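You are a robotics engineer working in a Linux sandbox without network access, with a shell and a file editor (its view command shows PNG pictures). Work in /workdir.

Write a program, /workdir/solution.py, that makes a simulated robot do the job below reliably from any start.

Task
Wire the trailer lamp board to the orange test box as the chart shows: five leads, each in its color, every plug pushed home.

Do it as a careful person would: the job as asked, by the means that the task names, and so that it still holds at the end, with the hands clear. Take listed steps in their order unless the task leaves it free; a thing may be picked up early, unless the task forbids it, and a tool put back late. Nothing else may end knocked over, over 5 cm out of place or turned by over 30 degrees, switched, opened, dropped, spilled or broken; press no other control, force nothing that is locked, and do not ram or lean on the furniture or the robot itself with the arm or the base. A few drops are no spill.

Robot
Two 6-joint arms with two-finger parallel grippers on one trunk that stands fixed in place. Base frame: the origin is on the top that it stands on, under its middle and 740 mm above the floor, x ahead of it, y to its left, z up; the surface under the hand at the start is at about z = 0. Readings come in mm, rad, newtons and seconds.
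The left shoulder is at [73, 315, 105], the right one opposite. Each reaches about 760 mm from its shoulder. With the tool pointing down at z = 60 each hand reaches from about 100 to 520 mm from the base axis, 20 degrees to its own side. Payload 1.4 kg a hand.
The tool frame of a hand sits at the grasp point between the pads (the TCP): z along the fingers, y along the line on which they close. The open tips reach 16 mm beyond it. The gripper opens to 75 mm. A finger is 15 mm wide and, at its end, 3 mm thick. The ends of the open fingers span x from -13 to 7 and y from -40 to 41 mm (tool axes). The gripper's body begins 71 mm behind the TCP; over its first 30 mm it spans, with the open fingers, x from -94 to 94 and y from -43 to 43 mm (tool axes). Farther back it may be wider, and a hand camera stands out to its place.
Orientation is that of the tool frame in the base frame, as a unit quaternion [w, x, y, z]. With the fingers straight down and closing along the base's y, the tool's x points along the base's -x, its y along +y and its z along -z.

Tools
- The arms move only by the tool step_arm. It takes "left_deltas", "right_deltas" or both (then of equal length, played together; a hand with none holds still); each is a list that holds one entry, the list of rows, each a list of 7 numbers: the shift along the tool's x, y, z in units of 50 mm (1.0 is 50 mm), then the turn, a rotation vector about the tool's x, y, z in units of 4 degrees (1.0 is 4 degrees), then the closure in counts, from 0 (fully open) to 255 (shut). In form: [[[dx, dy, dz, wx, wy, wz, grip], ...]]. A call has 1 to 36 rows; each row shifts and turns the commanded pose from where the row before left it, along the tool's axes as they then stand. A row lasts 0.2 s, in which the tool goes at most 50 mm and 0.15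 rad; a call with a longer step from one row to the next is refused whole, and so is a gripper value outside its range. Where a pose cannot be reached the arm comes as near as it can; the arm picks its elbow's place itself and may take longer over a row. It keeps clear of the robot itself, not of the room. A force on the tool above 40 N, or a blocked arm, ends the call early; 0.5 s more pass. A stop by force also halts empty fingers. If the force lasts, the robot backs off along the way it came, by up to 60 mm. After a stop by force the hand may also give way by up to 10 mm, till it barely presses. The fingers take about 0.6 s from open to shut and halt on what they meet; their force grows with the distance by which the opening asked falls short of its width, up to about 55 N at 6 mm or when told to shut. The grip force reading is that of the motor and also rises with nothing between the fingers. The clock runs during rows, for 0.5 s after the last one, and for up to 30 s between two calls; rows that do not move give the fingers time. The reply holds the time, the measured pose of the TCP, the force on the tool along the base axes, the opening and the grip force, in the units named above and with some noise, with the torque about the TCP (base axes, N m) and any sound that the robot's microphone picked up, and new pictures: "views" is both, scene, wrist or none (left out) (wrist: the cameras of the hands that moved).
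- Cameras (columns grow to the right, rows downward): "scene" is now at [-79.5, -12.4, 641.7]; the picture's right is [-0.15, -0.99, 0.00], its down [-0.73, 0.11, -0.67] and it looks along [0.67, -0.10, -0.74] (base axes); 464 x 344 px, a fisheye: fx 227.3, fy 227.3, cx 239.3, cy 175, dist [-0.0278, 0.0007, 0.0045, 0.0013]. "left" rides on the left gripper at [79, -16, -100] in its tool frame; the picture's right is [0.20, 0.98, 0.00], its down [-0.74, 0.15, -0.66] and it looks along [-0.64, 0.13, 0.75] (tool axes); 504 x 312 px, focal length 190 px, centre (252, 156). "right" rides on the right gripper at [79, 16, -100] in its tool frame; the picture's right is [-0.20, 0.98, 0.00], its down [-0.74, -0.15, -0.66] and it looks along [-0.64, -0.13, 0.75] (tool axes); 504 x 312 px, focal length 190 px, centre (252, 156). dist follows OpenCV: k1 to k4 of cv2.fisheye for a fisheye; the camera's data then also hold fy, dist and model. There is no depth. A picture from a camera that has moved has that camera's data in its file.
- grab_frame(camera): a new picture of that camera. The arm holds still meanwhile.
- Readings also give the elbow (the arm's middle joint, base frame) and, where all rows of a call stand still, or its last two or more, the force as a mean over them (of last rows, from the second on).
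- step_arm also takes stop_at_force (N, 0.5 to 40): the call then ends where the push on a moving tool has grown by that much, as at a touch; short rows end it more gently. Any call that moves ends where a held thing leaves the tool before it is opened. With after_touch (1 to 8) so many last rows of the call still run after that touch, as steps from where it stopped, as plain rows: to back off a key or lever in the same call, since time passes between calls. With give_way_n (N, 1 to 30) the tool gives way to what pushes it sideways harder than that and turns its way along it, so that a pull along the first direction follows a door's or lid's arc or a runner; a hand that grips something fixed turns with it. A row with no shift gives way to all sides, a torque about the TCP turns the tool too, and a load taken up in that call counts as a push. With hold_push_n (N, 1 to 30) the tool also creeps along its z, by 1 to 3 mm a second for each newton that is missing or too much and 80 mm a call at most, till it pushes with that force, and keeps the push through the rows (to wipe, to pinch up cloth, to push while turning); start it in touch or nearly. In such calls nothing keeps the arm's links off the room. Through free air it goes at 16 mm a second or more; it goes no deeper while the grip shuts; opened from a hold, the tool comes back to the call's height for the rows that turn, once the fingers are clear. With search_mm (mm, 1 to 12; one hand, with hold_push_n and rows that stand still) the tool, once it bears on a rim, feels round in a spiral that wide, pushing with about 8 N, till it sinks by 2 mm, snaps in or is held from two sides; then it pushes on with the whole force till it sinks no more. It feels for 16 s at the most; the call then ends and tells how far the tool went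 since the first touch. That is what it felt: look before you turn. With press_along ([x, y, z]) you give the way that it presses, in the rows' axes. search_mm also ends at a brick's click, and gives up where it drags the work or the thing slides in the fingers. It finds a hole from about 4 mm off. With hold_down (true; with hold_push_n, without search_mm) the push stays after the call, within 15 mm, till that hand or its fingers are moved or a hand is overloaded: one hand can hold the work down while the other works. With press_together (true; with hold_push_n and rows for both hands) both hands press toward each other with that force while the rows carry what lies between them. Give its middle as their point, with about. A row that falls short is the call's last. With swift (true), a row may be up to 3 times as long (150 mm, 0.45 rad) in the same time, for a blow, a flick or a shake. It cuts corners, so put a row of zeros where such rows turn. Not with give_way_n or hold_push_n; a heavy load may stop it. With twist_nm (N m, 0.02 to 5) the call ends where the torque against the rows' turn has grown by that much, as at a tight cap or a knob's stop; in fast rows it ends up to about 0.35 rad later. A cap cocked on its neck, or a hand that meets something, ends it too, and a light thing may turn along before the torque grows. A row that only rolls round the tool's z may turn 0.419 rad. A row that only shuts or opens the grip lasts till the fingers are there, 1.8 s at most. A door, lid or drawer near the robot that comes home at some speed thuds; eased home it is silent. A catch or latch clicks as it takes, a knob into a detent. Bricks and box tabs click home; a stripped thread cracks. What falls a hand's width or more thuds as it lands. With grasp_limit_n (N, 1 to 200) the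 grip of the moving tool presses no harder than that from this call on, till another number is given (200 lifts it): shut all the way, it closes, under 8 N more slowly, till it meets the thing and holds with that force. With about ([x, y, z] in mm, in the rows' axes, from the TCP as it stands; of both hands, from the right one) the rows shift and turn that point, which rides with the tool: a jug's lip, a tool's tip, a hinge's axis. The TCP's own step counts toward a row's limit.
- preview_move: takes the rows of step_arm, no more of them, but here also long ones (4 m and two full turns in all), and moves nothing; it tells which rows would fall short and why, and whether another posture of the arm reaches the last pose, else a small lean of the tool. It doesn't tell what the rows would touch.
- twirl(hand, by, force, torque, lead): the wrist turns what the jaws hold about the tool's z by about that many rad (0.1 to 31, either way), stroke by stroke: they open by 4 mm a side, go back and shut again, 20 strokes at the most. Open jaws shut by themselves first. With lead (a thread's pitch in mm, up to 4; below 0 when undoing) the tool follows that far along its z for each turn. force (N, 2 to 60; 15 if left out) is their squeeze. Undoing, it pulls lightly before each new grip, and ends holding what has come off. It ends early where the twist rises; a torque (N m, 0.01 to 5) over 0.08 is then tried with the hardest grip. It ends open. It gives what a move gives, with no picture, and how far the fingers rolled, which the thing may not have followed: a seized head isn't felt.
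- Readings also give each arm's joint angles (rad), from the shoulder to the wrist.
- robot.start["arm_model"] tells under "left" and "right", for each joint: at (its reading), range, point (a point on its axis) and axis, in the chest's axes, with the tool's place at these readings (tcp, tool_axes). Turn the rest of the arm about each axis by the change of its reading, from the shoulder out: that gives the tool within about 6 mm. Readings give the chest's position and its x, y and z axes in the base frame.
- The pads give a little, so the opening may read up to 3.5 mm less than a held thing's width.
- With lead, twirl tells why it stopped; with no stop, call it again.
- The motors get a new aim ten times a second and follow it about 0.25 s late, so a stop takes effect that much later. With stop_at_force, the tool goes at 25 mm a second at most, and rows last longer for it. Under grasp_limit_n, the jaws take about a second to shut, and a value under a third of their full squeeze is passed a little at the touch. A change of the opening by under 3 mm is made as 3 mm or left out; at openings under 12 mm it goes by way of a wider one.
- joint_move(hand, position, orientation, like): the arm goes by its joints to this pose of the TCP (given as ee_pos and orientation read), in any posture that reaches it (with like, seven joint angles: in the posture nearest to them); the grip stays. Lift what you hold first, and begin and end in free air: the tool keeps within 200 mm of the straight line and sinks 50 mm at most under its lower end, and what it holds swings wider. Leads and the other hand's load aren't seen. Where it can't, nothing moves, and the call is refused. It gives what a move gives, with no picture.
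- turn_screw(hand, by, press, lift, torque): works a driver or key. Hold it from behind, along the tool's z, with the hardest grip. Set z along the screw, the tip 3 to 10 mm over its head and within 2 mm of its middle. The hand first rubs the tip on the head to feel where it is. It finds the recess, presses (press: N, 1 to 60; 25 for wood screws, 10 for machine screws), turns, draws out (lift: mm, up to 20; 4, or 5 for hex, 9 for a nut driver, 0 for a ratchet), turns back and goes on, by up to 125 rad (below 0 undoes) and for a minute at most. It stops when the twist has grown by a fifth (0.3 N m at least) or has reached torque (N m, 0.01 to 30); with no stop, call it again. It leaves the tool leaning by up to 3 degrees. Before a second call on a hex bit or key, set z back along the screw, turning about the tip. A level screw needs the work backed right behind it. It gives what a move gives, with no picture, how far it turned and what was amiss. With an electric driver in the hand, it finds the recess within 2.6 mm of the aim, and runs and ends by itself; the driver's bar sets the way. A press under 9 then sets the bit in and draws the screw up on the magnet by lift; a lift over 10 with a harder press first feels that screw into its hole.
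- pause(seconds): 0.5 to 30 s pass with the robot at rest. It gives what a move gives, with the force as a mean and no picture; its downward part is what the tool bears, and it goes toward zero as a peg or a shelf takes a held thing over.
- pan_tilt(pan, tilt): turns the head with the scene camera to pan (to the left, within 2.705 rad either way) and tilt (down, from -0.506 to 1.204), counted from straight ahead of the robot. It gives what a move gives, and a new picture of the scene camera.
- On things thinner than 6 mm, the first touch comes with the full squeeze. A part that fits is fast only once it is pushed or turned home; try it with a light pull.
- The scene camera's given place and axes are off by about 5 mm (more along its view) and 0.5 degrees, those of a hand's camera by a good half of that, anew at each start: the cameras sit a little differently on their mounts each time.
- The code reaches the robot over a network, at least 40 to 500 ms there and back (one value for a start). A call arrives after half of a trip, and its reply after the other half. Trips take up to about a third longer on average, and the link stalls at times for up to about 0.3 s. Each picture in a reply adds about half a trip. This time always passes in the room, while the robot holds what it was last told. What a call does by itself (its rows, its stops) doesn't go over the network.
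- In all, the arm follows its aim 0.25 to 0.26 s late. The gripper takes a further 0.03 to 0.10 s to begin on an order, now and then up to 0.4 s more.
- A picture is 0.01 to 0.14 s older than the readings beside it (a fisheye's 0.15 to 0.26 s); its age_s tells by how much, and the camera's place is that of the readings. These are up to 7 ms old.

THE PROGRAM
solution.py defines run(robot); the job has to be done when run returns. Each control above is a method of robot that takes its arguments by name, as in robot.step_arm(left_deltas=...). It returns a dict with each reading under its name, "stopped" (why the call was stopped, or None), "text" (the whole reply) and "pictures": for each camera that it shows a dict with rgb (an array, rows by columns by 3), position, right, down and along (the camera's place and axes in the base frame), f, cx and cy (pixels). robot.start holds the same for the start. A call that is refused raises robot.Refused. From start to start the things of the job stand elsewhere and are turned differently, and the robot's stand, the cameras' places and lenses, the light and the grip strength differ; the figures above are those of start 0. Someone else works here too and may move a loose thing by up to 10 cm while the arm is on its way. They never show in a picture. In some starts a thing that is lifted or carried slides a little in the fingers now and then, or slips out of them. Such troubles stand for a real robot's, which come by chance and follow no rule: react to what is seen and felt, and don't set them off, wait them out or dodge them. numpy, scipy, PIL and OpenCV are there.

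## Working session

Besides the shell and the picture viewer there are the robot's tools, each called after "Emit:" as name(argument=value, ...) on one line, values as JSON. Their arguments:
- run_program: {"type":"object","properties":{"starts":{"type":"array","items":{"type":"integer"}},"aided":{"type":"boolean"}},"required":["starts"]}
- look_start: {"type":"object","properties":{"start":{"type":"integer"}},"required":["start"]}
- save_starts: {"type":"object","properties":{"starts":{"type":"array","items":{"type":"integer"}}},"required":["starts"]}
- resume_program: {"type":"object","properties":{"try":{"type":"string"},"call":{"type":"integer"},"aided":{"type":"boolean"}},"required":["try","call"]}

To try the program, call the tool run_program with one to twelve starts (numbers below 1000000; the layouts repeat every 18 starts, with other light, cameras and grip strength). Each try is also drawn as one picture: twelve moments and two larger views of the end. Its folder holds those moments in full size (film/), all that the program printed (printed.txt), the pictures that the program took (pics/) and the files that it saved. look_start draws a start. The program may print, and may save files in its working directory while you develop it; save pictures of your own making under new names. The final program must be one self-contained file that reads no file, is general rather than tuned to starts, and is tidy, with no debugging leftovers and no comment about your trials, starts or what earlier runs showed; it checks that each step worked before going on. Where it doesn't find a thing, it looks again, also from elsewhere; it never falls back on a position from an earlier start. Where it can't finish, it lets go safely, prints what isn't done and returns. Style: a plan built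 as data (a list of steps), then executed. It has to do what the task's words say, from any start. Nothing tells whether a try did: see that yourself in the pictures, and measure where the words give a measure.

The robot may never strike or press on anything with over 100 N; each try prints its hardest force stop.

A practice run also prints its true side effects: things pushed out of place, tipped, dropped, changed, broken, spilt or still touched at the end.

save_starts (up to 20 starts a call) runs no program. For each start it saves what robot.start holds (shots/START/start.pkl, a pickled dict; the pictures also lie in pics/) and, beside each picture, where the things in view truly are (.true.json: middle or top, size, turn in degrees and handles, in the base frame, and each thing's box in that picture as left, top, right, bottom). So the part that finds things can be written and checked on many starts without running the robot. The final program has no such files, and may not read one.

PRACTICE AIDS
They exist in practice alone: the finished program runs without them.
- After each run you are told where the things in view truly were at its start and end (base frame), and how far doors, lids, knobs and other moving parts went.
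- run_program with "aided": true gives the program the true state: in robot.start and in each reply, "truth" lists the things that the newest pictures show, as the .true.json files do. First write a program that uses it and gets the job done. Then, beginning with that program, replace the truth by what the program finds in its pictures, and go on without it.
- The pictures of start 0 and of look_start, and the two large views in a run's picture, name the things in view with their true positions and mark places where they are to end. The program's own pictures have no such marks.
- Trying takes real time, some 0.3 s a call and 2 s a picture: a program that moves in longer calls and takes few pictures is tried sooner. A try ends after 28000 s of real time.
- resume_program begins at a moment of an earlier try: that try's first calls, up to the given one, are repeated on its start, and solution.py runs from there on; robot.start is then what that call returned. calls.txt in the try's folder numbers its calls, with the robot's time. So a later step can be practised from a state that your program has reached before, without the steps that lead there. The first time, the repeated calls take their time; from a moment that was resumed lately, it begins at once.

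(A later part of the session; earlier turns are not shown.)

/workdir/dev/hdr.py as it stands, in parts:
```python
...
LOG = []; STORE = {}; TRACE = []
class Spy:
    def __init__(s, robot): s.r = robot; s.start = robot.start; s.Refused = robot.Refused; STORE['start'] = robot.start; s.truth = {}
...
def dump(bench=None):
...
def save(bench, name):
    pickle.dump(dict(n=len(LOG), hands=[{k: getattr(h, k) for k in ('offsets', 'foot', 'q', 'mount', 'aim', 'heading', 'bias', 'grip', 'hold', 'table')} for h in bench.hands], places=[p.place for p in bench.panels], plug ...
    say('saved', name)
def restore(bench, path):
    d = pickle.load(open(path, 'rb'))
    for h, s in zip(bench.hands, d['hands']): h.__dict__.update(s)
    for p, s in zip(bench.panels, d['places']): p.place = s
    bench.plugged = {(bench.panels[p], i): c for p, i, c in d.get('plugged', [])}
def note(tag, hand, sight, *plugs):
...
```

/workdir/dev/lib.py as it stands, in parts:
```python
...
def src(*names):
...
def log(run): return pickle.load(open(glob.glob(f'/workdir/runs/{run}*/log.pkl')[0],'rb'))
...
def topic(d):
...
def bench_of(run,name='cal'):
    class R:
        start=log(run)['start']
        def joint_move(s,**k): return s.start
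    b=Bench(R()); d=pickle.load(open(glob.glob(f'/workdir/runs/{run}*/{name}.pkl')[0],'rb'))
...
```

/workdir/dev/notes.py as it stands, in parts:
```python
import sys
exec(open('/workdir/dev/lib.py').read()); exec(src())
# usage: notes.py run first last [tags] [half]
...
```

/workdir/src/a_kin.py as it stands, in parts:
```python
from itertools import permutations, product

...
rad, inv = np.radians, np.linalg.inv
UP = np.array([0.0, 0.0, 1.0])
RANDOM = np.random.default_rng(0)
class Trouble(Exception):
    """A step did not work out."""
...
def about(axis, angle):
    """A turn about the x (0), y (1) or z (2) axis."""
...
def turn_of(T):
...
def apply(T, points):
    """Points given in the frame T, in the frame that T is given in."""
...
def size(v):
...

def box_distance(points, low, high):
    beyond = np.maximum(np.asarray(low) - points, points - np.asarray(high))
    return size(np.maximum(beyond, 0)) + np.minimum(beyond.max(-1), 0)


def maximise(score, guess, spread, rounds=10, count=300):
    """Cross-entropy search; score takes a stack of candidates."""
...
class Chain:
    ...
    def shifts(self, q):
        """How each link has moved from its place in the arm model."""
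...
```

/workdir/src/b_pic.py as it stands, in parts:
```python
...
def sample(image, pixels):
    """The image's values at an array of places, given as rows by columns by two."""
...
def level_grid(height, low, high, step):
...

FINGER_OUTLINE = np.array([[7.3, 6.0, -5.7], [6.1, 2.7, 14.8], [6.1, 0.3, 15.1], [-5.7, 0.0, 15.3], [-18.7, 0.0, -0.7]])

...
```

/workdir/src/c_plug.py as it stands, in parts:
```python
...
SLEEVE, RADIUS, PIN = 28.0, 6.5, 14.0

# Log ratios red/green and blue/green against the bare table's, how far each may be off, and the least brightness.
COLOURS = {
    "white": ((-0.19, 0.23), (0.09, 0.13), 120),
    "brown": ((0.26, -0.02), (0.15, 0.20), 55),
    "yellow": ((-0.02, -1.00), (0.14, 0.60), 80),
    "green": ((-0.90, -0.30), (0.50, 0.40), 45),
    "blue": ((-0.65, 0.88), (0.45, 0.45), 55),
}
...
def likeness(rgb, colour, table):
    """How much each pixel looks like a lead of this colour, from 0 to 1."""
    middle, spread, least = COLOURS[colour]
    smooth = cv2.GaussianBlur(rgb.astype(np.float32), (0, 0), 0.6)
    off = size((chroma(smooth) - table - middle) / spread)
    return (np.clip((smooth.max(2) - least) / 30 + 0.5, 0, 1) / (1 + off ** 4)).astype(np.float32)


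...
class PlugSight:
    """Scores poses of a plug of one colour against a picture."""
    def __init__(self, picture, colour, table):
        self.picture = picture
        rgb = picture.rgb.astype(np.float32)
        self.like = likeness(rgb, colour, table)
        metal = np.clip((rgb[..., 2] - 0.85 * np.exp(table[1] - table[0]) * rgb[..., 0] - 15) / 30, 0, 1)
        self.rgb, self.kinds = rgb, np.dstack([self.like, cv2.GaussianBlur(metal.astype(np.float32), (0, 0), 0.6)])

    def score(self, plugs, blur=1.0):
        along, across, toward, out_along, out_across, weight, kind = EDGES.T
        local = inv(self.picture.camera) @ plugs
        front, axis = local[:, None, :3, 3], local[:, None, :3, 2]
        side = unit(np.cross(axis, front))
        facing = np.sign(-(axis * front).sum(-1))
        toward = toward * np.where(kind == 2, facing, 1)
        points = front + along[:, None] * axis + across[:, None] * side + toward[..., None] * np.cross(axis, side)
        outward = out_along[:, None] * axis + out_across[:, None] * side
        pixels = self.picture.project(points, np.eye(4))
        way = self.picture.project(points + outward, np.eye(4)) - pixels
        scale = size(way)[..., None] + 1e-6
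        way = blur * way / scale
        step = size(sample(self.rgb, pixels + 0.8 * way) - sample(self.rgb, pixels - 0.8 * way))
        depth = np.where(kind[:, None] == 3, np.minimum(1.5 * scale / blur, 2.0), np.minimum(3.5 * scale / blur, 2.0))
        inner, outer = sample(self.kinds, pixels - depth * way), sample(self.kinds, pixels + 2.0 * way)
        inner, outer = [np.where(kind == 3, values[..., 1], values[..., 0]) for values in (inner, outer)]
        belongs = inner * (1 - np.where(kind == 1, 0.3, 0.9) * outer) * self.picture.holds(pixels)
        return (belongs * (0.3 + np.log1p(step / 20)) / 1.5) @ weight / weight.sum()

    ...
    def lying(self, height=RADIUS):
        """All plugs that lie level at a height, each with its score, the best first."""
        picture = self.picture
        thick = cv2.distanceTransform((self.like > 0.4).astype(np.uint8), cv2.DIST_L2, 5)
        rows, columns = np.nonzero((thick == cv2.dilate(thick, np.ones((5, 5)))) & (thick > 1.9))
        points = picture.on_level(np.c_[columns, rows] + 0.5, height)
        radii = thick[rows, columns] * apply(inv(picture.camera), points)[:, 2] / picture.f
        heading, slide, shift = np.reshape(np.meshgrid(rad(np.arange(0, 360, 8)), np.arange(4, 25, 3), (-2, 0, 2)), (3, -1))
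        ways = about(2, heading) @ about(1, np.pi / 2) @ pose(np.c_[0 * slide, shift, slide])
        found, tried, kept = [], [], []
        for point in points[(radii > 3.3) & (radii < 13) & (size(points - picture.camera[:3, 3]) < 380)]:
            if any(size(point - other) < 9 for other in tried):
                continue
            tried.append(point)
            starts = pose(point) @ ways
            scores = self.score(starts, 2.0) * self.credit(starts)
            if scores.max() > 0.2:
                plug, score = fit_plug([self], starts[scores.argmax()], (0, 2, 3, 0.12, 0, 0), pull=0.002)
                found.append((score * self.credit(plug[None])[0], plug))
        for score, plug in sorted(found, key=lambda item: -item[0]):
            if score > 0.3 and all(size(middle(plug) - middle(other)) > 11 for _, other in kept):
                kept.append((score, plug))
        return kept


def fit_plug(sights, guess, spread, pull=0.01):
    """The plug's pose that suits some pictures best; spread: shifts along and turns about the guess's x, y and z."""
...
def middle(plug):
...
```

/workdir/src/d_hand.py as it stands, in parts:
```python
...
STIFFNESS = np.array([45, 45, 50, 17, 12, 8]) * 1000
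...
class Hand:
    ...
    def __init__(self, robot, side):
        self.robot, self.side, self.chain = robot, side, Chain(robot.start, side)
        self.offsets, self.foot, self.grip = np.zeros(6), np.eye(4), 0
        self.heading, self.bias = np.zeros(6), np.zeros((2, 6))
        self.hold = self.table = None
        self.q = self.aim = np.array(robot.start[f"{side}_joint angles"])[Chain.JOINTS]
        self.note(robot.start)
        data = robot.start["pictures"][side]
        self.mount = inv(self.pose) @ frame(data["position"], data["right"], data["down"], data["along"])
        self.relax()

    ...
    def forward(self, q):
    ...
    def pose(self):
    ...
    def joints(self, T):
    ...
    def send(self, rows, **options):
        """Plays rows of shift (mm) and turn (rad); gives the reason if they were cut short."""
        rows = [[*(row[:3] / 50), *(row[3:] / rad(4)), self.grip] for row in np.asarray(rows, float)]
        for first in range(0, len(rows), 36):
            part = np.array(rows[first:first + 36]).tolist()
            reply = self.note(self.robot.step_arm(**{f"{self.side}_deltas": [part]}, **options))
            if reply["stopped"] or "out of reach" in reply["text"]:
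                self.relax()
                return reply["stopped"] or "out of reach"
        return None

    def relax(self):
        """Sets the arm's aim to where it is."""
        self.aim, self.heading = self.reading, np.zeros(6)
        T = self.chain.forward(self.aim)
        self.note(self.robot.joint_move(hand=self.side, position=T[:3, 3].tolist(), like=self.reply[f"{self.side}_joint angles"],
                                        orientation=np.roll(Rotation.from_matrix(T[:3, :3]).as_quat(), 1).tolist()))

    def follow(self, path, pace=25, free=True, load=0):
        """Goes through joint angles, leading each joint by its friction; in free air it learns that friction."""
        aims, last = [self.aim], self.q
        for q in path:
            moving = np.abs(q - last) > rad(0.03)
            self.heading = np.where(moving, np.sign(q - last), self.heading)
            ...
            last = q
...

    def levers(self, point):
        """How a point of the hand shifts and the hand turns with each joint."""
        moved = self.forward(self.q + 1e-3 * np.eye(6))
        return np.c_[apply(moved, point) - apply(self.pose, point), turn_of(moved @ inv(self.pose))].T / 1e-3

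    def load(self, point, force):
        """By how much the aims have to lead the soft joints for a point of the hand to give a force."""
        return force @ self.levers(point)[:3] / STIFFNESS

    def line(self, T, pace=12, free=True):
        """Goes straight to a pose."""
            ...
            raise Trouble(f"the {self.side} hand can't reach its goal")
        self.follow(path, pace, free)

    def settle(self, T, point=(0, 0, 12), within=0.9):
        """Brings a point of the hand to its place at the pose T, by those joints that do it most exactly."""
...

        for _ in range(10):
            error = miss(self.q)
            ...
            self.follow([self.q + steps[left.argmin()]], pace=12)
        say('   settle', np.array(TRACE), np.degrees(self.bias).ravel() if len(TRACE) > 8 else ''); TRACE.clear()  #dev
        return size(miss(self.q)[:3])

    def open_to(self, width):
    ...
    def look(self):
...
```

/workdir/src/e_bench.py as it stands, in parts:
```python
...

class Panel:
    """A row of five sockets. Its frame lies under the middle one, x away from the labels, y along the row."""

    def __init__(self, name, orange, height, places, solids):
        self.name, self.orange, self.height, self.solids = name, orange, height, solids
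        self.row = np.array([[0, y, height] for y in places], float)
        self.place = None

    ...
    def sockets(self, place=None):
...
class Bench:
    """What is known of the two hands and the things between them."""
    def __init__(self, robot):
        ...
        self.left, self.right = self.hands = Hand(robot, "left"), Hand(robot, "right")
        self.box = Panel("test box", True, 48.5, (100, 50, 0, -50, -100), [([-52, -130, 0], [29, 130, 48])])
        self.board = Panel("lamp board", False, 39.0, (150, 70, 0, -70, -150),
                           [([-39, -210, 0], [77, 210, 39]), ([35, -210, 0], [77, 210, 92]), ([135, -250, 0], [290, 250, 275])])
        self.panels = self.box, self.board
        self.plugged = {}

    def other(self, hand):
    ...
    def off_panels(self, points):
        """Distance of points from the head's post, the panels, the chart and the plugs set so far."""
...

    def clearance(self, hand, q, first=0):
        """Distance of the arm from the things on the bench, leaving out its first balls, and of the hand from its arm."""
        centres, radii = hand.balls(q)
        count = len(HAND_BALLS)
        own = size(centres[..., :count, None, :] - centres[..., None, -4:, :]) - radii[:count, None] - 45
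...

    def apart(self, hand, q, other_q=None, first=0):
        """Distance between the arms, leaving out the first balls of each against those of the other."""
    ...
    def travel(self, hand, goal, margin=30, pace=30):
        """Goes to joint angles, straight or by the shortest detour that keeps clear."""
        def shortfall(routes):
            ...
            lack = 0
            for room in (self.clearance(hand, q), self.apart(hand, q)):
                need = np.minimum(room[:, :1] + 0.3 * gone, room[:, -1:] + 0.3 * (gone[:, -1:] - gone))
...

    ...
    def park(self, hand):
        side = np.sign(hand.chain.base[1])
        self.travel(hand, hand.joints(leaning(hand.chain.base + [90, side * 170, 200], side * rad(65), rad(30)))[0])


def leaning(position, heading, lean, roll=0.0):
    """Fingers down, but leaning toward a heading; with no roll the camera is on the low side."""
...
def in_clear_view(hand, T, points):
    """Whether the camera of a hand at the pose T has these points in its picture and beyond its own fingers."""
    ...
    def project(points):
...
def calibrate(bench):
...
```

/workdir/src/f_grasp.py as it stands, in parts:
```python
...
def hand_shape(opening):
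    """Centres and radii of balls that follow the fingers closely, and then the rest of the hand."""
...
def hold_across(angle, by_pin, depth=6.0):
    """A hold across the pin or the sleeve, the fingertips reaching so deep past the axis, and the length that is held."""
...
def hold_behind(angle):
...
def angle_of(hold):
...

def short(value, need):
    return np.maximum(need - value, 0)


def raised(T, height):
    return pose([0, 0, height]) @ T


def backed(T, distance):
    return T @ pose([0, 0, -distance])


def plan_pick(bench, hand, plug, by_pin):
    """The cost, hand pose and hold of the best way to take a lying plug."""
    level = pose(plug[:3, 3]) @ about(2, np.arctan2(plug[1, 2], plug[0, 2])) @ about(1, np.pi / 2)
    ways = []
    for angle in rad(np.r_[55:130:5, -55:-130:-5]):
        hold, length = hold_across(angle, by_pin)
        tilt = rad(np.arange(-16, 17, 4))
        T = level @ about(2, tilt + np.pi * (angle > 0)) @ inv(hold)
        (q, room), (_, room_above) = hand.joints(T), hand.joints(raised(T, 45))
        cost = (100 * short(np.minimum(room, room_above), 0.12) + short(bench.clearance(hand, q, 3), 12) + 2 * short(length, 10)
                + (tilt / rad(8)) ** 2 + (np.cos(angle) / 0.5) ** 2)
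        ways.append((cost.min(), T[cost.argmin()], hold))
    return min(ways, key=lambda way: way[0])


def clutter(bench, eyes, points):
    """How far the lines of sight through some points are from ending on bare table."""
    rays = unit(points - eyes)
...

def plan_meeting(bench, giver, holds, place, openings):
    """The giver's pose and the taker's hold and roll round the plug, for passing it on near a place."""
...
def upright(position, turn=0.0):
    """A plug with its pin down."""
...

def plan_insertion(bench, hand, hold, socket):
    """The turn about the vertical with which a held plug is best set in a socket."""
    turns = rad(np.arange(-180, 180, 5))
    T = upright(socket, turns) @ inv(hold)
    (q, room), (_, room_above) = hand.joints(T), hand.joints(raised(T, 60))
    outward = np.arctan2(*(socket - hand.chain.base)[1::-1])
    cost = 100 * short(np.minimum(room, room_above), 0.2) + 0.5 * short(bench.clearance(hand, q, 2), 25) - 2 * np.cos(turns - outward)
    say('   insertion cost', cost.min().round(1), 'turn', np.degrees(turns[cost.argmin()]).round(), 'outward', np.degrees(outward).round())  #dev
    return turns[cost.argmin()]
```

```bash
cd /workdir && python - <<'E'
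s=open('src/c_plug.py').read()
s=s.replace('''# Log ratios red/green and blue/green against the bare table's, how far each may be off, and the least brightness.
COLOURS = {
    "white": ((-0.19, 0.23), (0.09, 0.13), 120),
    "brown": ((0.26, -0.02), (0.15, 0.20), 55),
    "yellow": ((-0.02, -1.00), (0.14, 0.60), 80),
    "green": ((-0.90, -0.30), (0.50, 0.40), 45),
    "blue": ((-0.65, 0.88), (0.45, 0.45), 55),''','''# Log ratios red/green and blue/green against the bare table's, how far each may be off, the least brightness,
# and how sharply such a plug stands out from the table.
COLOURS = {
    "white": ((-0.19, 0.23), (0.09, 0.13), 110, 1.8),
    "brown": ((0.26, -0.02), (0.15, 0.20), 45, 0.85),
    "yellow": ((-0.02, -1.00), (0.14, 0.60), 70, 1.4),
    "green": ((-0.90, -0.30), (0.50, 0.40), 35, 1.15),
    "blue": ((-0.65, 0.88), (0.45, 0.45), 45, 1.3),''')
s=s.replace("middle, spread, least = COLOURS[colour]","centre, spread, least, _ = COLOURS[colour]").replace("- table - middle) / spread","- table - centre) / spread")
s=s.replace("        self.picture = picture\n","        self.picture, self.contrast = picture, COLOURS[colour][3]\n")
s=s.replace("/ 1.5) @ weight / weight.sum()","/ 1.5) @ weight / weight.sum() / self.contrast")
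s=s.replace("if scores.max() > 0.2:","if scores.max() > 0.17:")
s=s.replace("if score > 0.3 and all(size(middle(plug) - middle(other)) > 11 for _, other in kept):","if score > 0.27 and not any(overlap(plug, other) for _, other in kept):")
s+='''

def overlap(plug, other):
    body = [[0, 0, -6], [0, 0, -14], [0, 0, -22]]
    return size(apply(plug, body)[:, None] - apply(other, body)).min() < 9.5
'''
open('src/c_plug.py','w').write(s)

s=open('src/b_pic.py').read()
s=s.replace('''FINGER_OUTLINE =''','''def fit_ring(picture, centre):
    """A ring's centre near a guess and at its height, by the outer edge alone, and the share of that edge that shows."""
    angles = rad(np.arange(0, 360, 10))
    rim, grey = np.c_[np.cos(angles), np.sin(angles), 0 * angles], picture.rgb.min(2).astype(np.float32)

    def edge(shifts):
        inner, outer = [sample(grey, picture.project(centre + shifts[:, None] * [1, 1, 0] + radius * rim)) for radius in (6.6, 8.5)]
        return inner - outer

    shift, _ = maximise(lambda shifts: np.sqrt(np.maximum(edge(shifts), 0)).mean(1), np.zeros(3), [3, 3, 1], rounds=9)
    return centre + shift * [1, 1, 0], np.mean(edge(shift[None]) > 30)


FINGER_OUTLINE =''')
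open('src/b_pic.py','w').write(s)

s=open('src/d_hand.py').read()
s=s.replace("def line(self, T, pace=12, free=True):","def line(self, T, pace=12, free=True, load=0):").replace("self.follow(path, pace, free)","self.follow(path, pace, free, load)")
s=s.replace('''            if reply["stopped"] or "out of reach" in reply["text"]:''','''            self.snapped |= "heard: snap" in reply["text"]
            if reply["stopped"] or "out of reach" in reply["text"]:''')
s=s.replace("self.hold = self.table = None","self.hold = self.table = None\n        self.snapped = False")
s=s.replace('''    def levers(self, point):
        """How a point of the hand shifts and the hand turns with each joint."""
        moved = self.forward(self.q + 1e-3 * np.eye(6))
        return np.c_[apply(moved, point) - apply(self.pose, point), turn_of(moved @ inv(self.pose))].T / 1e-3

    def load(self, point, force):
        """By how much the aims have to lead the soft joints for a point of the hand to give a force."""
        return force @ self.levers(point)[:3] / STIFFNESS

''','''    def press(self, T, force, point=(0, 0, 15), pace=4):
        """Goes to a pose in which a point of the hand bears down with about this force, leading the soft joints to suit."""
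        levers = (apply(self.forward(self.q + 1e-3 * np.eye(6)), point) - apply(self.pose, point))[:, 2] / 1e-3
        self.line(T, pace, free=False, load=-force * levers / STIFFNESS)

''')
s=s.replace("def settle(self, T, point=(0, 0, 12), within=0.9):","def settle(self, T, point=(0, 0, 12), within=1.2):")
s=s.replace("for _ in range(10):","for _ in range(6):").replace("np.degrees(self.bias).ravel() if len(TRACE) > 8 else ''","''")
s=s.replace("        return size(miss(self.q)[:3])\n","")
a=s.index('        self.note(self.robot.joint_move('); b=s.index('    def follow')
s=s[:a]+'''        with suppress(self.robot.Refused):
            self.note(self.robot.joint_move(hand=self.side, position=T[:3, 3].tolist(), like=self.reply[f"{self.side}_joint angles"],
                                            orientation=np.roll(Rotation.from_matrix(T[:3, :3]).as_quat(), 1).tolist()))

'''+s[b:]
open('src/d_hand.py','w').write(s)
s=open('src/a_kin.py').read()
s=s.replace("from itertools","from contextlib import suppress\nfrom itertools")
s=s.replace('''def box_distance''','''def short(value, need):
    return np.maximum(need - value, 0)


def raised(T, height):
    return pose([0, 0, height]) @ T


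def backed(T, distance):
    return T @ pose([0, 0, -distance])


def box_distance''')
open('src/a_kin.py','w').write(s)

s=open('src/e_bench.py').read()
s=s.replace("def __init__(self, name, orange, height, places, solids):","def __init__(self, name, orange, height, labels, solids):")
s=s.replace("self.row = np.array([[0, y, height] for y in places], float)","self.labels, self.row = list(labels), np.array([[0, y, height] for y in labels.values()], float)")
s=s.replace('''(100, 50, 0, -50, -100), [([-52''','''BOX_SOCKETS, [([-52''').replace("(150, 70, 0, -70, -150),","BOARD_SOCKETS,")
s=s.replace('''class Panel:''','''# The sockets' labels, with their places along the row (mm to the left).
BOX_SOCKETS = {"GROUND": 100, "TAIL": 50, "LEFT": 0, "RIGHT": -50, "BACKUP": -100}
BOARD_SOCKETS = {"LEFT": 150, "BACKUP": 70, "GROUND": 0, "TAIL": -70, "RIGHT": -150}


class Panel:''')
s=s.replace("        self.plugged = {}\n","        self.plugged, self.last_seen = {}, {}\n")
s=s.replace('''    def clearance(self, hand, q, first=0):
        """Distance of the arm from the things on the bench, leaving out its first balls, and of the hand from its arm."""
        centres, radii = hand.balls(q)
''','''    def over_cords(self, hand, q):
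        """Distance of the arm from the space in which the cords of plugs that are set may stand."""
        centres, radii = hand.balls(q)
        gaps = [box_distance(centres - panel.sockets()[index], [-60, -60, -200], [60, 60, 75]) for panel, index in self.plugged]
        return (np.min(gaps + [centres[..., 2]], 0) - radii).min(-1)

    def clearance(self, hand, q, first=0):
        """Distance of the arm from the things on the bench, leaving out its first balls, and of the hand from its arm."""
        centres, radii = hand.balls(q)
''')
s=s.replace("for room in (self.clearance(hand, q), self.apart(hand, q)):","for room in (self.clearance(hand, q), self.apart(hand, q), self.over_cords(hand, q)):")
open('src/e_bench.py','w').write(s)

s=open('src/f_grasp.py').read()
a=s.index('def short('); b=s.index('def clutter(')
s=s[:a]+'''def plan_pick(bench, hand, plug, by_pin):
    """The cost and hand pose of the best way to take a lying plug."""
    level = pose(plug[:3, 3]) @ about(2, np.arctan2(plug[1, 2], plug[0, 2])) @ about(1, np.pi / 2)
    tilt, ways = rad(np.arange(-24, 25, 4)), []
    balls, radii = hand_shape(24)
    for angle in rad(np.r_[55:135:5, -55:-135:-5]):
        hold, length = hold_across(angle, by_pin)
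        T = level @ about(2, tilt + np.pi * (angle > 0)) @ inv(hold)
        (q, room), (_, room_above) = hand.joints(T), hand.joints(raised(T, 45))
        fingers = (bench.off_panels(raised(T, 4) @ balls_as_poses(balls)) - radii).min(1) if False else (bench.off_panels(apply(raised(T, 4), balls)) - radii).min(1)
        cost = (100 * short(np.minimum(room, room_above), 0.1) + short(bench.clearance(hand, q, 3), 8) + 3 * short(fingers, 3)
                + 2 * short(length, 10) + (tilt / rad(8)) ** 2 + (np.cos(angle) / 0.5) ** 2)
        ways.append((cost.min(), T[cost.argmin()]))
    return min(ways, key=lambda way: way[0])


'''.replace("(bench.off_panels(raised(T, 4) @ balls_as_poses(balls)) - radii).min(1) if False else ","")+s[b:]
a=s.index('def plan_insertion')
s=s[:a]+'''def plan_insertion(bench, hand, hold, socket):
    """The turn about the vertical with which a held plug is best set in a socket, and how high above it can be reached."""
    turns, heights = rad(np.arange(-180, 180, 5)), np.arange(0, 121, 20)
    T = upright(socket, turns) @ inv(hold)
    q, room = hand.joints(np.array([raised(T, height) for height in heights]))
    room = np.minimum.accumulate(room)
    sight_lines = socket + np.linspace(0.2, 0.8, 7)[:, None, None] * ((raised(T, PIN) @ hand.mount)[:, :3, 3] - socket)
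    outward = np.arctan2(*(socket - hand.chain.base)[1::-1])
    cost = (100 * short(room[3], 0.2) + 10 * short(room[-1], 0.1) + 0.5 * short(bench.clearance(hand, q[0], 2), 25)
            + short(bench.off_panels(sight_lines).min(0), 9) - 2 * np.cos(turns - outward))
    best = cost.argmin()
    say('   insertion cost', cost.min().round(1), 'turn', np.degrees(turns[best]).round(), 'outward', np.degrees(outward).round(), heights[max(np.sum(room[:, best] > 0.05) - 1, 0)])  #dev
    return turns[best], heights[max(np.sum(room[:, best] > 0.05) - 1, 0)]
'''
open('src/f_grasp.py','w').write(s)
E
cat > src/g_work.py <<'E'


# ---------------------------------------------------------------- looking for plugs

def viewpoints(bench, hand, spots):
    """Joint angles from which a hand's camera looks down on the bench, and which of some spots it then sees well."""
    x = RANDOM.uniform([130, -1.9, 100, -0.7, 0.0, -1.9], [620, 1.9, 210, 0.7, 1.0, 1.9], (5000, 6))
    position = hand.chain.base + np.c_[x[:, 0] * np.cos(x[:, 1]), x[:, 0] * np.sin(x[:, 1]), x[:, 2]]
    T = leaning(position, x[:, 1] + x[:, 3], x[:, 4], x[:, 5])
    q, room = hand.joints(T)
    q, T = q[room > 0.15], T[room > 0.15]
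    good = (bench.clearance(hand, q) > 40) & (bench.apart(hand, q) > 40) & (bench.over_cords(hand, q) > 30)
    q, T = q[good], T[good]
    sight = (T @ hand.mount)[:, None, :3, 3] - spots
    return q, in_clear_view(hand, T, spots) & (size(sight) < 300) & (sight[..., 2] > 0.68 * size(sight))


def scan(bench, spots, weights, most):
    """Yields pictures, each with its hand, that cover the likeliest spots first."""
    weights = weights.copy()
    for _ in range(most):
        hand = min(bench.hands, key=lambda hand: size(spots[weights.argmax()] - hand.chain.base))
        bench.park(bench.other(hand))
        q, sees = viewpoints(bench, hand, spots)
        best = np.argmax(sees @ weights / (1 + 0.15 * size(q - hand.q)))
        weights[weights.argmax()] *= 0.5
        weights[sees[best]] *= 0.05
        bench.travel(hand, q[best])
        yield hand, hand.look()


def loose_plugs(bench, hand, picture, colour):
    """The plugs of a colour that lie on the table or on a panel, each with its score."""
    sight, found = PlugSight(picture, colour, hand.table), []
    for score, plug in sight.lying():
        if bench.off_panels(middle(plug)) > 3 and size(middle(plug) - hand.chain.base) < 640:
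            found.append((score, plug))
    note('look', hand, sight, *[plug for _, plug in found])  #dev
    return found


def bench_spots(bench):
    spots = level_grid(RADIUS, (60, -700), (600, 900), 35).reshape(-1, 3)
    reach = np.min([size(spots - hand.chain.base) for hand in bench.hands], 0)
    return spots[(reach > 110) & (reach < 590) & (bench.off_panels(spots) > 10)]


def survey_leads(bench):
    """Notes where each lead's plugs lie."""
    spots, best = bench_spots(bench), {}
    aside = np.abs(spots[:, 1] - bench.box.place[1])
    weights = np.exp(-((aside - 420) / 190) ** 4 - ((spots[:, 0] - 350) / 220) ** 4)
    for hand in bench.hands:
        own = (spots[:, 1] > bench.box.place[1]) == (hand is bench.left)
        for viewer, picture in scan(bench, spots[own], weights[own], 3):
            for colour in COLOURS:
                for score, plug in loose_plugs(bench, viewer, picture, colour):
                    if score > best.get(colour, 0):
                        best[colour], bench.last_seen[colour] = score, middle(plug)
    say('survey', {c: (round(best[c], 2), bench.last_seen[c][:2].round().tolist()) for c in best})  #dev


def crowding(hand, picture, plug, by_pin):
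    """The share of the place where the fingers would close on a plug that cords and other plugs take up."""
    level = pose(plug[:3, 3]) @ about(2, np.arctan2(plug[1, 2], plug[0, 2]))
    along, across = (np.arange(3, 18, 2), np.arange(5, 15, 2)) if by_pin else (np.arange(-32, -9, 2), np.arange(10, 18, 2))
    pixels = picture.project(apply(level, [[a, side * b, -2] for a in along for b in across for side in (1, -1)]))
    return np.max([sample(likeness(picture.rgb, colour, hand.table), pixels[None]) for colour in COLOURS], 0).mean()


def find_plug(bench, colour):
    """A loose plug of a colour, with the hand and the hand's pose that take it best."""
    spots = bench_spots(bench)
    weights = 0.01 + np.exp(-(size(spots - bench.last_seen.get(colour, spots.mean(0))) / 130) ** 2)
    ways = []
    for count, (viewer, picture) in enumerate(scan(bench, spots, weights, 10)):
        for score, plug in loose_plugs(bench, viewer, picture, colour):
            for hand in bench.hands:
                cost, T = plan_pick(bench, hand, plug, hand is bench.right)
                cost += 30 * crowding(viewer, picture, plug, hand is bench.right) + 40 * short(score, 0.5) + 3 * (hand is bench.left)
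                ways.append((cost, hand, plug, T))
        if ways and min(way[0] for way in ways) < 12 + 3 * count:
            say('found', colour, 'views', count + 1, 'costs', np.sort([way[0] for way in ways])[:4])  #dev
            return min(ways, key=lambda way: way[0])[1:]
    raise Trouble(f"no {colour} plug is seen where it can be taken")


# ---------------------------------------------------------------- handling plugs

def between_pads(hand, plug):
    """The hold that closing the fingers on a plug gives."""
    local = inv(hand.pose) @ plug
    return pose(local[:3, 3] * [1, 0, 1]) @ about(1, angle_of(local))


def measure_hold(hand, colour):
    """Updates how the plug sits between the pads, if the camera shows it."""
    sight, guess = hand.sight(colour), hand.pose @ hand.hold
    plug, score = fit_plug([sight], guess, (2.5, 0.4, 2.5, 0.01, 0.04, 0))
    if score < 0.3:
        plug, score = fit_plug([sight], guess, (6, 0.4, 6, 0.01, 0.2, 0))
    note('hold', hand, sight, plug)  #dev
    say('   hold', hand.side, 'score', round(score, 2), 'off', (inv(guess) @ plug)[:3, 3], 'angle', np.degrees([angle_of(hand.hold), angle_of(inv(hand.pose) @ plug)]), hand.opening)  #dev
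    if score > 0.3:
        hand.hold = inv(hand.pose) @ plug


def grips(hand, by_pin):
    return 0.8 < hand.opening < 4.5 if by_pin else 9.5 < hand.opening < 13.8


def pick(bench, hand, colour, plug, T):
    """Takes a plug off the table: the right hand by the pin, the left by the sleeve."""
    by_pin = hand is bench.right
    say('pick', colour, hand.side, plug[:3, 3], plug[:2, 2], 'angle', np.degrees(angle_of(inv(T) @ plug)).round(), 'tilt', np.degrees(T[2, 1]).round())  #dev
    bench.last_seen[colour] = middle(plug)
    bench.park(bench.other(hand))
    hand.open_to(30)
    bench.travel(hand, hand.joints(raised(T, 45))[0])
    link = inv(plug) @ T
    for height in (14, 4):
        sight = hand.sight(colour)
        seen, score = fit_plug([sight], plug, (0, 4, 4, 0.1, 0, 0), pull=0.002)
        note('pick', hand, sight, seen)  #dev
        say('   seen', round(score, 2), (inv(plug) @ seen)[:3, 3])  #dev
        if score < 0.3:
            raise Trouble(f"the {colour} plug is no longer where it was seen")
        plug = seen
        hand.line(raised(plug @ link, height))
    hand.open_to(18 if by_pin else 24)
    tips = [[x, side * (hand.opening / 2 + 3), 15.3] for x in (-5.7, 6.1) for side in (1, -1)]
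    for _ in range(3):
        hand.settle(raised(plug @ link, 4))
        hand.press(raised(plug @ link, -2), 1.5)
        eye, rise = sight.picture.camera[:3, 3], apply(hand.pose, tips)[:, 2].min() + 0.8 + RADIUS - plug[2, 3]
        plug = pose((plug[:3, 3] - eye) * np.clip(rise, -6, 6) / (plug[2, 3] - eye[2])) @ plug
        miss = (inv(plug) @ hand.pose @ inv(link))[:3, 3]
        say('   down', 'rise', rise.round(1), 'miss', miss)  #dev
        if abs(miss[2]) < (1.7 if by_pin else 3) and abs(miss[1]) < 4:
            break
        hand.line(raised(hand.pose, 5), free=False)
    else:
        hand.press(raised(plug @ link, -2), 1.5)
    hold = between_pads(hand, plug)
    hand.open_to(0)
    say('   closed', hand.opening)  #dev
    if not grips(hand, by_pin):
        raise Trouble(f"the {hand.side} hand missed the {colour} plug")
    hand.hold = hold
    hand.line(raised(plug @ link, 45))
    if not by_pin or angle_of(hold) < 0:
        measure_hold(hand, colour)


def hand_over(bench, giver, colour, place):
    """Passes a plug to the other hand: the right takes it by the pin, the left by the sleeve from behind."""
    taker, by_pin = bench.other(giver), giver is bench.left
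    holds = [hold_across(rad(angle), True, 9)[0] for angle in (-100, 115)] if by_pin else [hold_behind(rad(25))]
    openings = (24, 26) if by_pin else (14, 34)
    given, hold, roll = plan_meeting(bench, giver, holds, place, openings)
    link = about(2, roll) @ inv(hold)
    bench.park(taker)
    bench.travel(giver, giver.joints(given)[0], pace=22)
    for _ in range(3):
        taker.open_to(openings[1])
        giver.note(taker.reply)
        if not grips(giver, not by_pin):
            raise Trouble(f"the {colour} plug slipped out of the {giver.side} hand")
        sights, plug = [], giver.pose @ giver.hold
        bench.travel(taker, taker.joints(backed(plug @ link, 50))[0])
        for distance in (12, 0):
            expected = giver.pose @ giver.hold
            sights.append(taker.sight(colour))
            plug, score = fit_plug(sights, expected, (3, 3, 3, 0.05, 0.05, 0))
            if score < 0.3:
                plug, score = fit_plug(sights, expected, (7, 7, 7, 0.2, 0.2, 0))
            note('take', taker, sights[-1], plug)  #dev
            say('   seen', round(score, 2), (inv(expected) @ plug)[:3, 3], np.degrees(turn_of(inv(expected) @ plug)))  #dev
            plug = plug if score > 0.25 else expected
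            taker.line(backed(plug @ link, distance))
        taker.settle(plug @ link)
        taken = between_pads(taker, plug)
        taker.open_to(0)
        say('   closed', taker.opening)  #dev
        if grips(taker, by_pin):
            break
        taker.open_to(openings[1])
        taker.line(backed(taker.pose, 50))
    else:
        raise Trouble(f"the {taker.side} hand can't take the {colour} plug over")
    giver.open_to(openings[0])
    giver.hold, taker.hold = None, taken
    giver.line(backed(giver.pose, 45))
    if not by_pin or angle_of(taken) < 0:
        measure_hold(taker, colour)
    bench.park(giver)


def insert(bench, colour, panel, index):
    """Sets the plug that the left hand holds in a socket, pushes it home and lets go."""
    hand, socket = bench.left, panel.sockets()[index]
    turn, top = plan_insertion(bench, hand, hand.hold, socket)
    tip = apply(hand.hold, [0, 0, PIN])

    def over(height, aside=0):
        return upright(socket + aside + (PIN + height) * UP, turn) @ inv(hand.hold)

    bench.travel(hand, hand.joints(over(top - PIN))[0], pace=22)
    hand.line(over(30), pace=20)
    for height in (6, 2):
        sight = hand.sight(colour)
        centre, share = fit_ring(sight.picture, socket)
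        note('hover', hand, sight, hand.pose @ hand.hold)  #dev
        say('   socket', (centre - socket)[:2], round(share, 2))  #dev
        if share > 0.5:
            socket = centre
        hand.line(over(height))
    for attempt in range(10):
        if attempt > 2:
            aside = 10 * about(2, 2.4 * attempt)[:3, 0]
            hand.line(over(6, aside))
            hand.line(over(1, aside))
        hand.settle(over(1.5), tip)
        hand.press(over(-3), 4, tip)
        depth = panel.height - apply(hand.pose, tip)[2]
        say('   sunk', round(depth, 1), (apply(hand.pose, tip) - socket)[:2], np.array(hand.reply['left_ft_force']))  #dev
        if depth > 5.5:
            break
        sight = hand.sight(colour)
        centre, share = fit_ring(sight.picture, socket + (apply(hand.pose, tip) - socket) * UP)
        note('touch', hand, sight, hand.pose @ hand.hold)  #dev
        say('   socket', (centre - socket)[:2], round(share, 2))  #dev
        if share > 0.5 and size((centre - socket)[:2]) < 6:
            socket = np.r_[centre[:2], socket[2]]
        hand.line(over(3), free=False)
    else:
        hand.line(over(top - PIN), pace=20)
        raise Trouble(f"the {colour} plug doesn't enter its socket")
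    socket = np.r_[apply(hand.pose, tip)[:2], socket[2]]
    hand.snapped = False
    for force in (8, 15, 22):
        hand.press(over(-PIN), force, tip)
        say('   pushed', force, hand.snapped, (hand.pose @ hand.hold)[:3, 3] - socket, np.array(hand.reply['left_ft_force']))  #dev
        if hand.snapped:
            break
    hand.press(over(-PIN), 0, tip)
    say('   eased', (hand.pose @ hand.hold)[:3, 3] - socket)  #dev
    if not hand.snapped:
        hand.line(over(top - PIN))
        raise Trouble(f"the {colour} plug doesn't snap home")
    leave = over(top - PIN)
    hand.open_to(28)
    hand.hold = None
    bench.plugged[panel, index] = colour
    hand.line(backed(hand.pose, 30))
    note('after', hand, hand.sight(colour), upright(socket))  #dev
    say('   truth', [(t['centre'], t['tilt']) for t in hand.reply.get('truth') or [] if t['name'] == colour + ' bullet plug'])  #dev
    hand.line(leave, pace=20)


def let_go(bench, colour):
    """Lays down what a hand still holds on the lead's side of the table, and brings both hands to rest."""
    for hand in bench.hands:
        hand.send(np.zeros((1, 6)))
        if hand.hold is None or hand.opening < 0.8:
            hand.hold = None
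            hand.open_to(30)
            with suppress(Trouble):
                hand.line(backed(hand.pose, 40))
            bench.park(hand)
    for hand in bench.hands:
        if hand.hold is not None:
            side = np.sign(bench.last_seen[colour][1] - bench.box.place[1])
            spot = np.array([bench.box.place[0] - 30, bench.box.place[1] + side * 270, 45])
            outward = np.arctan2(*(spot - hand.chain.base)[1::-1])
            q, room = hand.joints(leaning(spot, outward, rad(np.arange(10, 70, 5))))
            bench.travel(hand, q[np.argmax(room > 0.1)])
            hand.hold = None
            hand.open_to(30)
            bench.park(hand)


def connect(bench, colour, panel, label):
    """Brings a loose plug of a colour home in the socket with a label."""
    hand, plug, T = find_plug(bench, colour)
    pick(bench, hand, colour, plug, T)
    x, y, _ = bench.box.place
    place = np.array([x - 30, y + np.clip(plug[1, 3] - y, -170, 170), 190])
    if hand is bench.left:
        hand_over(bench, bench.left, colour, place)
    hand_over(bench, bench.right, colour, place)
    save(bench, f'passed{len(LOG)}')  #dev
    insert(bench, colour, panel, panel.labels.index(label))
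    save(bench, f'done{len(LOG)}')  #dev
E
cat > src/h_run.py <<'E'


# ---------------------------------------------------------------- the job

CHART = {"white": "GROUND", "brown": "TAIL", "yellow": "LEFT", "green": "RIGHT", "blue": "BACKUP"}


def make_plan(bench):
    """Steps of (colour, panel, label): the right side first, near leads before those under their loops, near sockets first."""
    places = {colour: bench.last_seen.get(colour, np.array([900, 900, 0])) for colour in CHART}
    steps = []
    for colour in sorted(CHART, key=lambda colour: (places[colour][1] > bench.box.place[1], places[colour][0])):
        label = CHART[colour]
        panels = sorted(bench.panels, key=lambda panel: abs(panel.sockets()[panel.labels.index(label), 1] - places[colour][1]))
        steps += [(colour, panel, label) for panel in panels]
    return steps


def execute(bench, steps):
    for colour, panel, label in steps:
        for _ in range(3):
            if (panel, panel.labels.index(label)) in bench.plugged:
                break
            say('STEP', colour, panel.name, round(bench.left.reply['time_s']))  #dev
            try:
                connect(bench, colour, panel, label)
            except Trouble as trouble:
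                say('TROUBLE', trouble)  #dev
                let_go(bench, colour)
E
python - <<'E'
s=open('/workdir/src/e_bench.py').read()
s=s.replace('''        self.travel(hand, hand.joints(leaning(hand.chain.base + [90, side * 170, 200], side * rad(65), rad(30)))[0])''','''        rest = hand.joints(leaning(hand.chain.base + [170, side * 150, 190], side * rad(42), rad(25)))[0]
        if size(rest - hand.q) > 0.1:
            self.travel(hand, rest, pace=40)''')
open('/workdir/src/e_bench.py','w').write(s)
s=open('/workdir/dev/hdr.py').read()
s=s.replace("places=[p.place for p in bench.panels],","places=[p.place for p in bench.panels], last_seen=bench.last_seen,")
s=s.replace("    bench.plugged = {","    bench.last_seen = d.get('last_seen', {})\n    bench.plugged = {")
s=s.replace("    say('saved', name)\n","")
open('/workdir/dev/hdr.py','w').write(s)
s=open('/workdir/dev/lib.py').read()
s=s.replace("        start=log(run)['start']\n","        start=log(run)['start']; Refused=KeyError\n")
open('/workdir/dev/lib.py','w').write(s)
E
cat > dev/g8.py <<'E'
def run(robot):
    try:
        bench=Bench(Spy(robot))
        calibrate(bench); survey_leads(bench); save(bench,'cal')
        execute(bench,make_plan(bench))
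        for h in bench.hands: bench.park(h)
        say('END',len(bench.plugged),bench.left.reply['time_s'],time.process_time())
    except Exception: say(traceback.format_exc())
    finally: dump()
E
./mk.sh dev/g8.py; cat > /tmp/t.py <<'E'
exec(open('/workdir/dev/lib.py').read()); exec(src())
import time
say=print; note=lambda *a:0; np.set_printoptions(precision=1); LOG=[{}]; TRACE=[]
b=bench_of('021'); spots=bench_spots(b); print(len(spots))
t=time.time(); q,s=viewpoints(b,b.left,spots); print(len(q),s.sum(1).max(),s.any(0).sum(),time.time()-t)
L=log('021'); n=L['notes'][0]; p=topic(n['pic']); t=time.time()
for sc,pl in loose_plugs(b,b.right,p,'green')+loose_plugs(b,b.right,p,'brown'): print(sc,pl[:3,3],crowding(b.right,p,pl,True),plan_pick(b,b.right,pl,True)[0],plan_pick(b,b.left,pl,False)[0],time.time()-t)
for i in range(5): plan_insertion(b,b.left,hold_behind(rad(25)),b.board.sockets()[i]); b.plugged[b.box,i]='x'
print(b.over_cords(b.left,q[:3]))
for n in log('020')['notes']:
    if n['tag']=='touch': P=n['plugs'][0]; c,sh=fit_ring(topic(n['pic']),apply(P,[0,0,14])); print(c-apply(P,[0,0,14]),sh)
E
python /tmp/t.py
```

```text
512
2140 37 335 0.33060765266418457
0.4527779840612259 [ 354.7 -319.2    6.5] 0.20972256 0.7438138796056893 110.26794919243113 0.6379432678222656
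0.5869309257067736 [ 210.4 -353.7    6.5] 0.10164239 0.7438138796056893 110.00000000000001 0.7905232906341553
0.3663848614288207 [ 199.7 -323.     6.5] 0.38566583 6.2919188702831335 110.00000000000001 0.9359230995178223
   insertion cost 4.7 turn -10.0 outward -21.0 120
   insertion cost 5.0 turn 5.0 outward -33.0 120
   insertion cost 5.0 turn -5.0 outward -42.0 120
   insertion cost 5.0 turn -15.0 outward -49.0 120
   insertion cost 16.1 turn -25.0 outward -55.0 80
[ 2.5 63.9 63.8]
[-0.9  1.2  0. ] 0.9166666666666666
[ 2.8 -0.1  0. ] 0.9166666666666666
[ 1.1 -2.7  0. ] 0.9444444444444444
```

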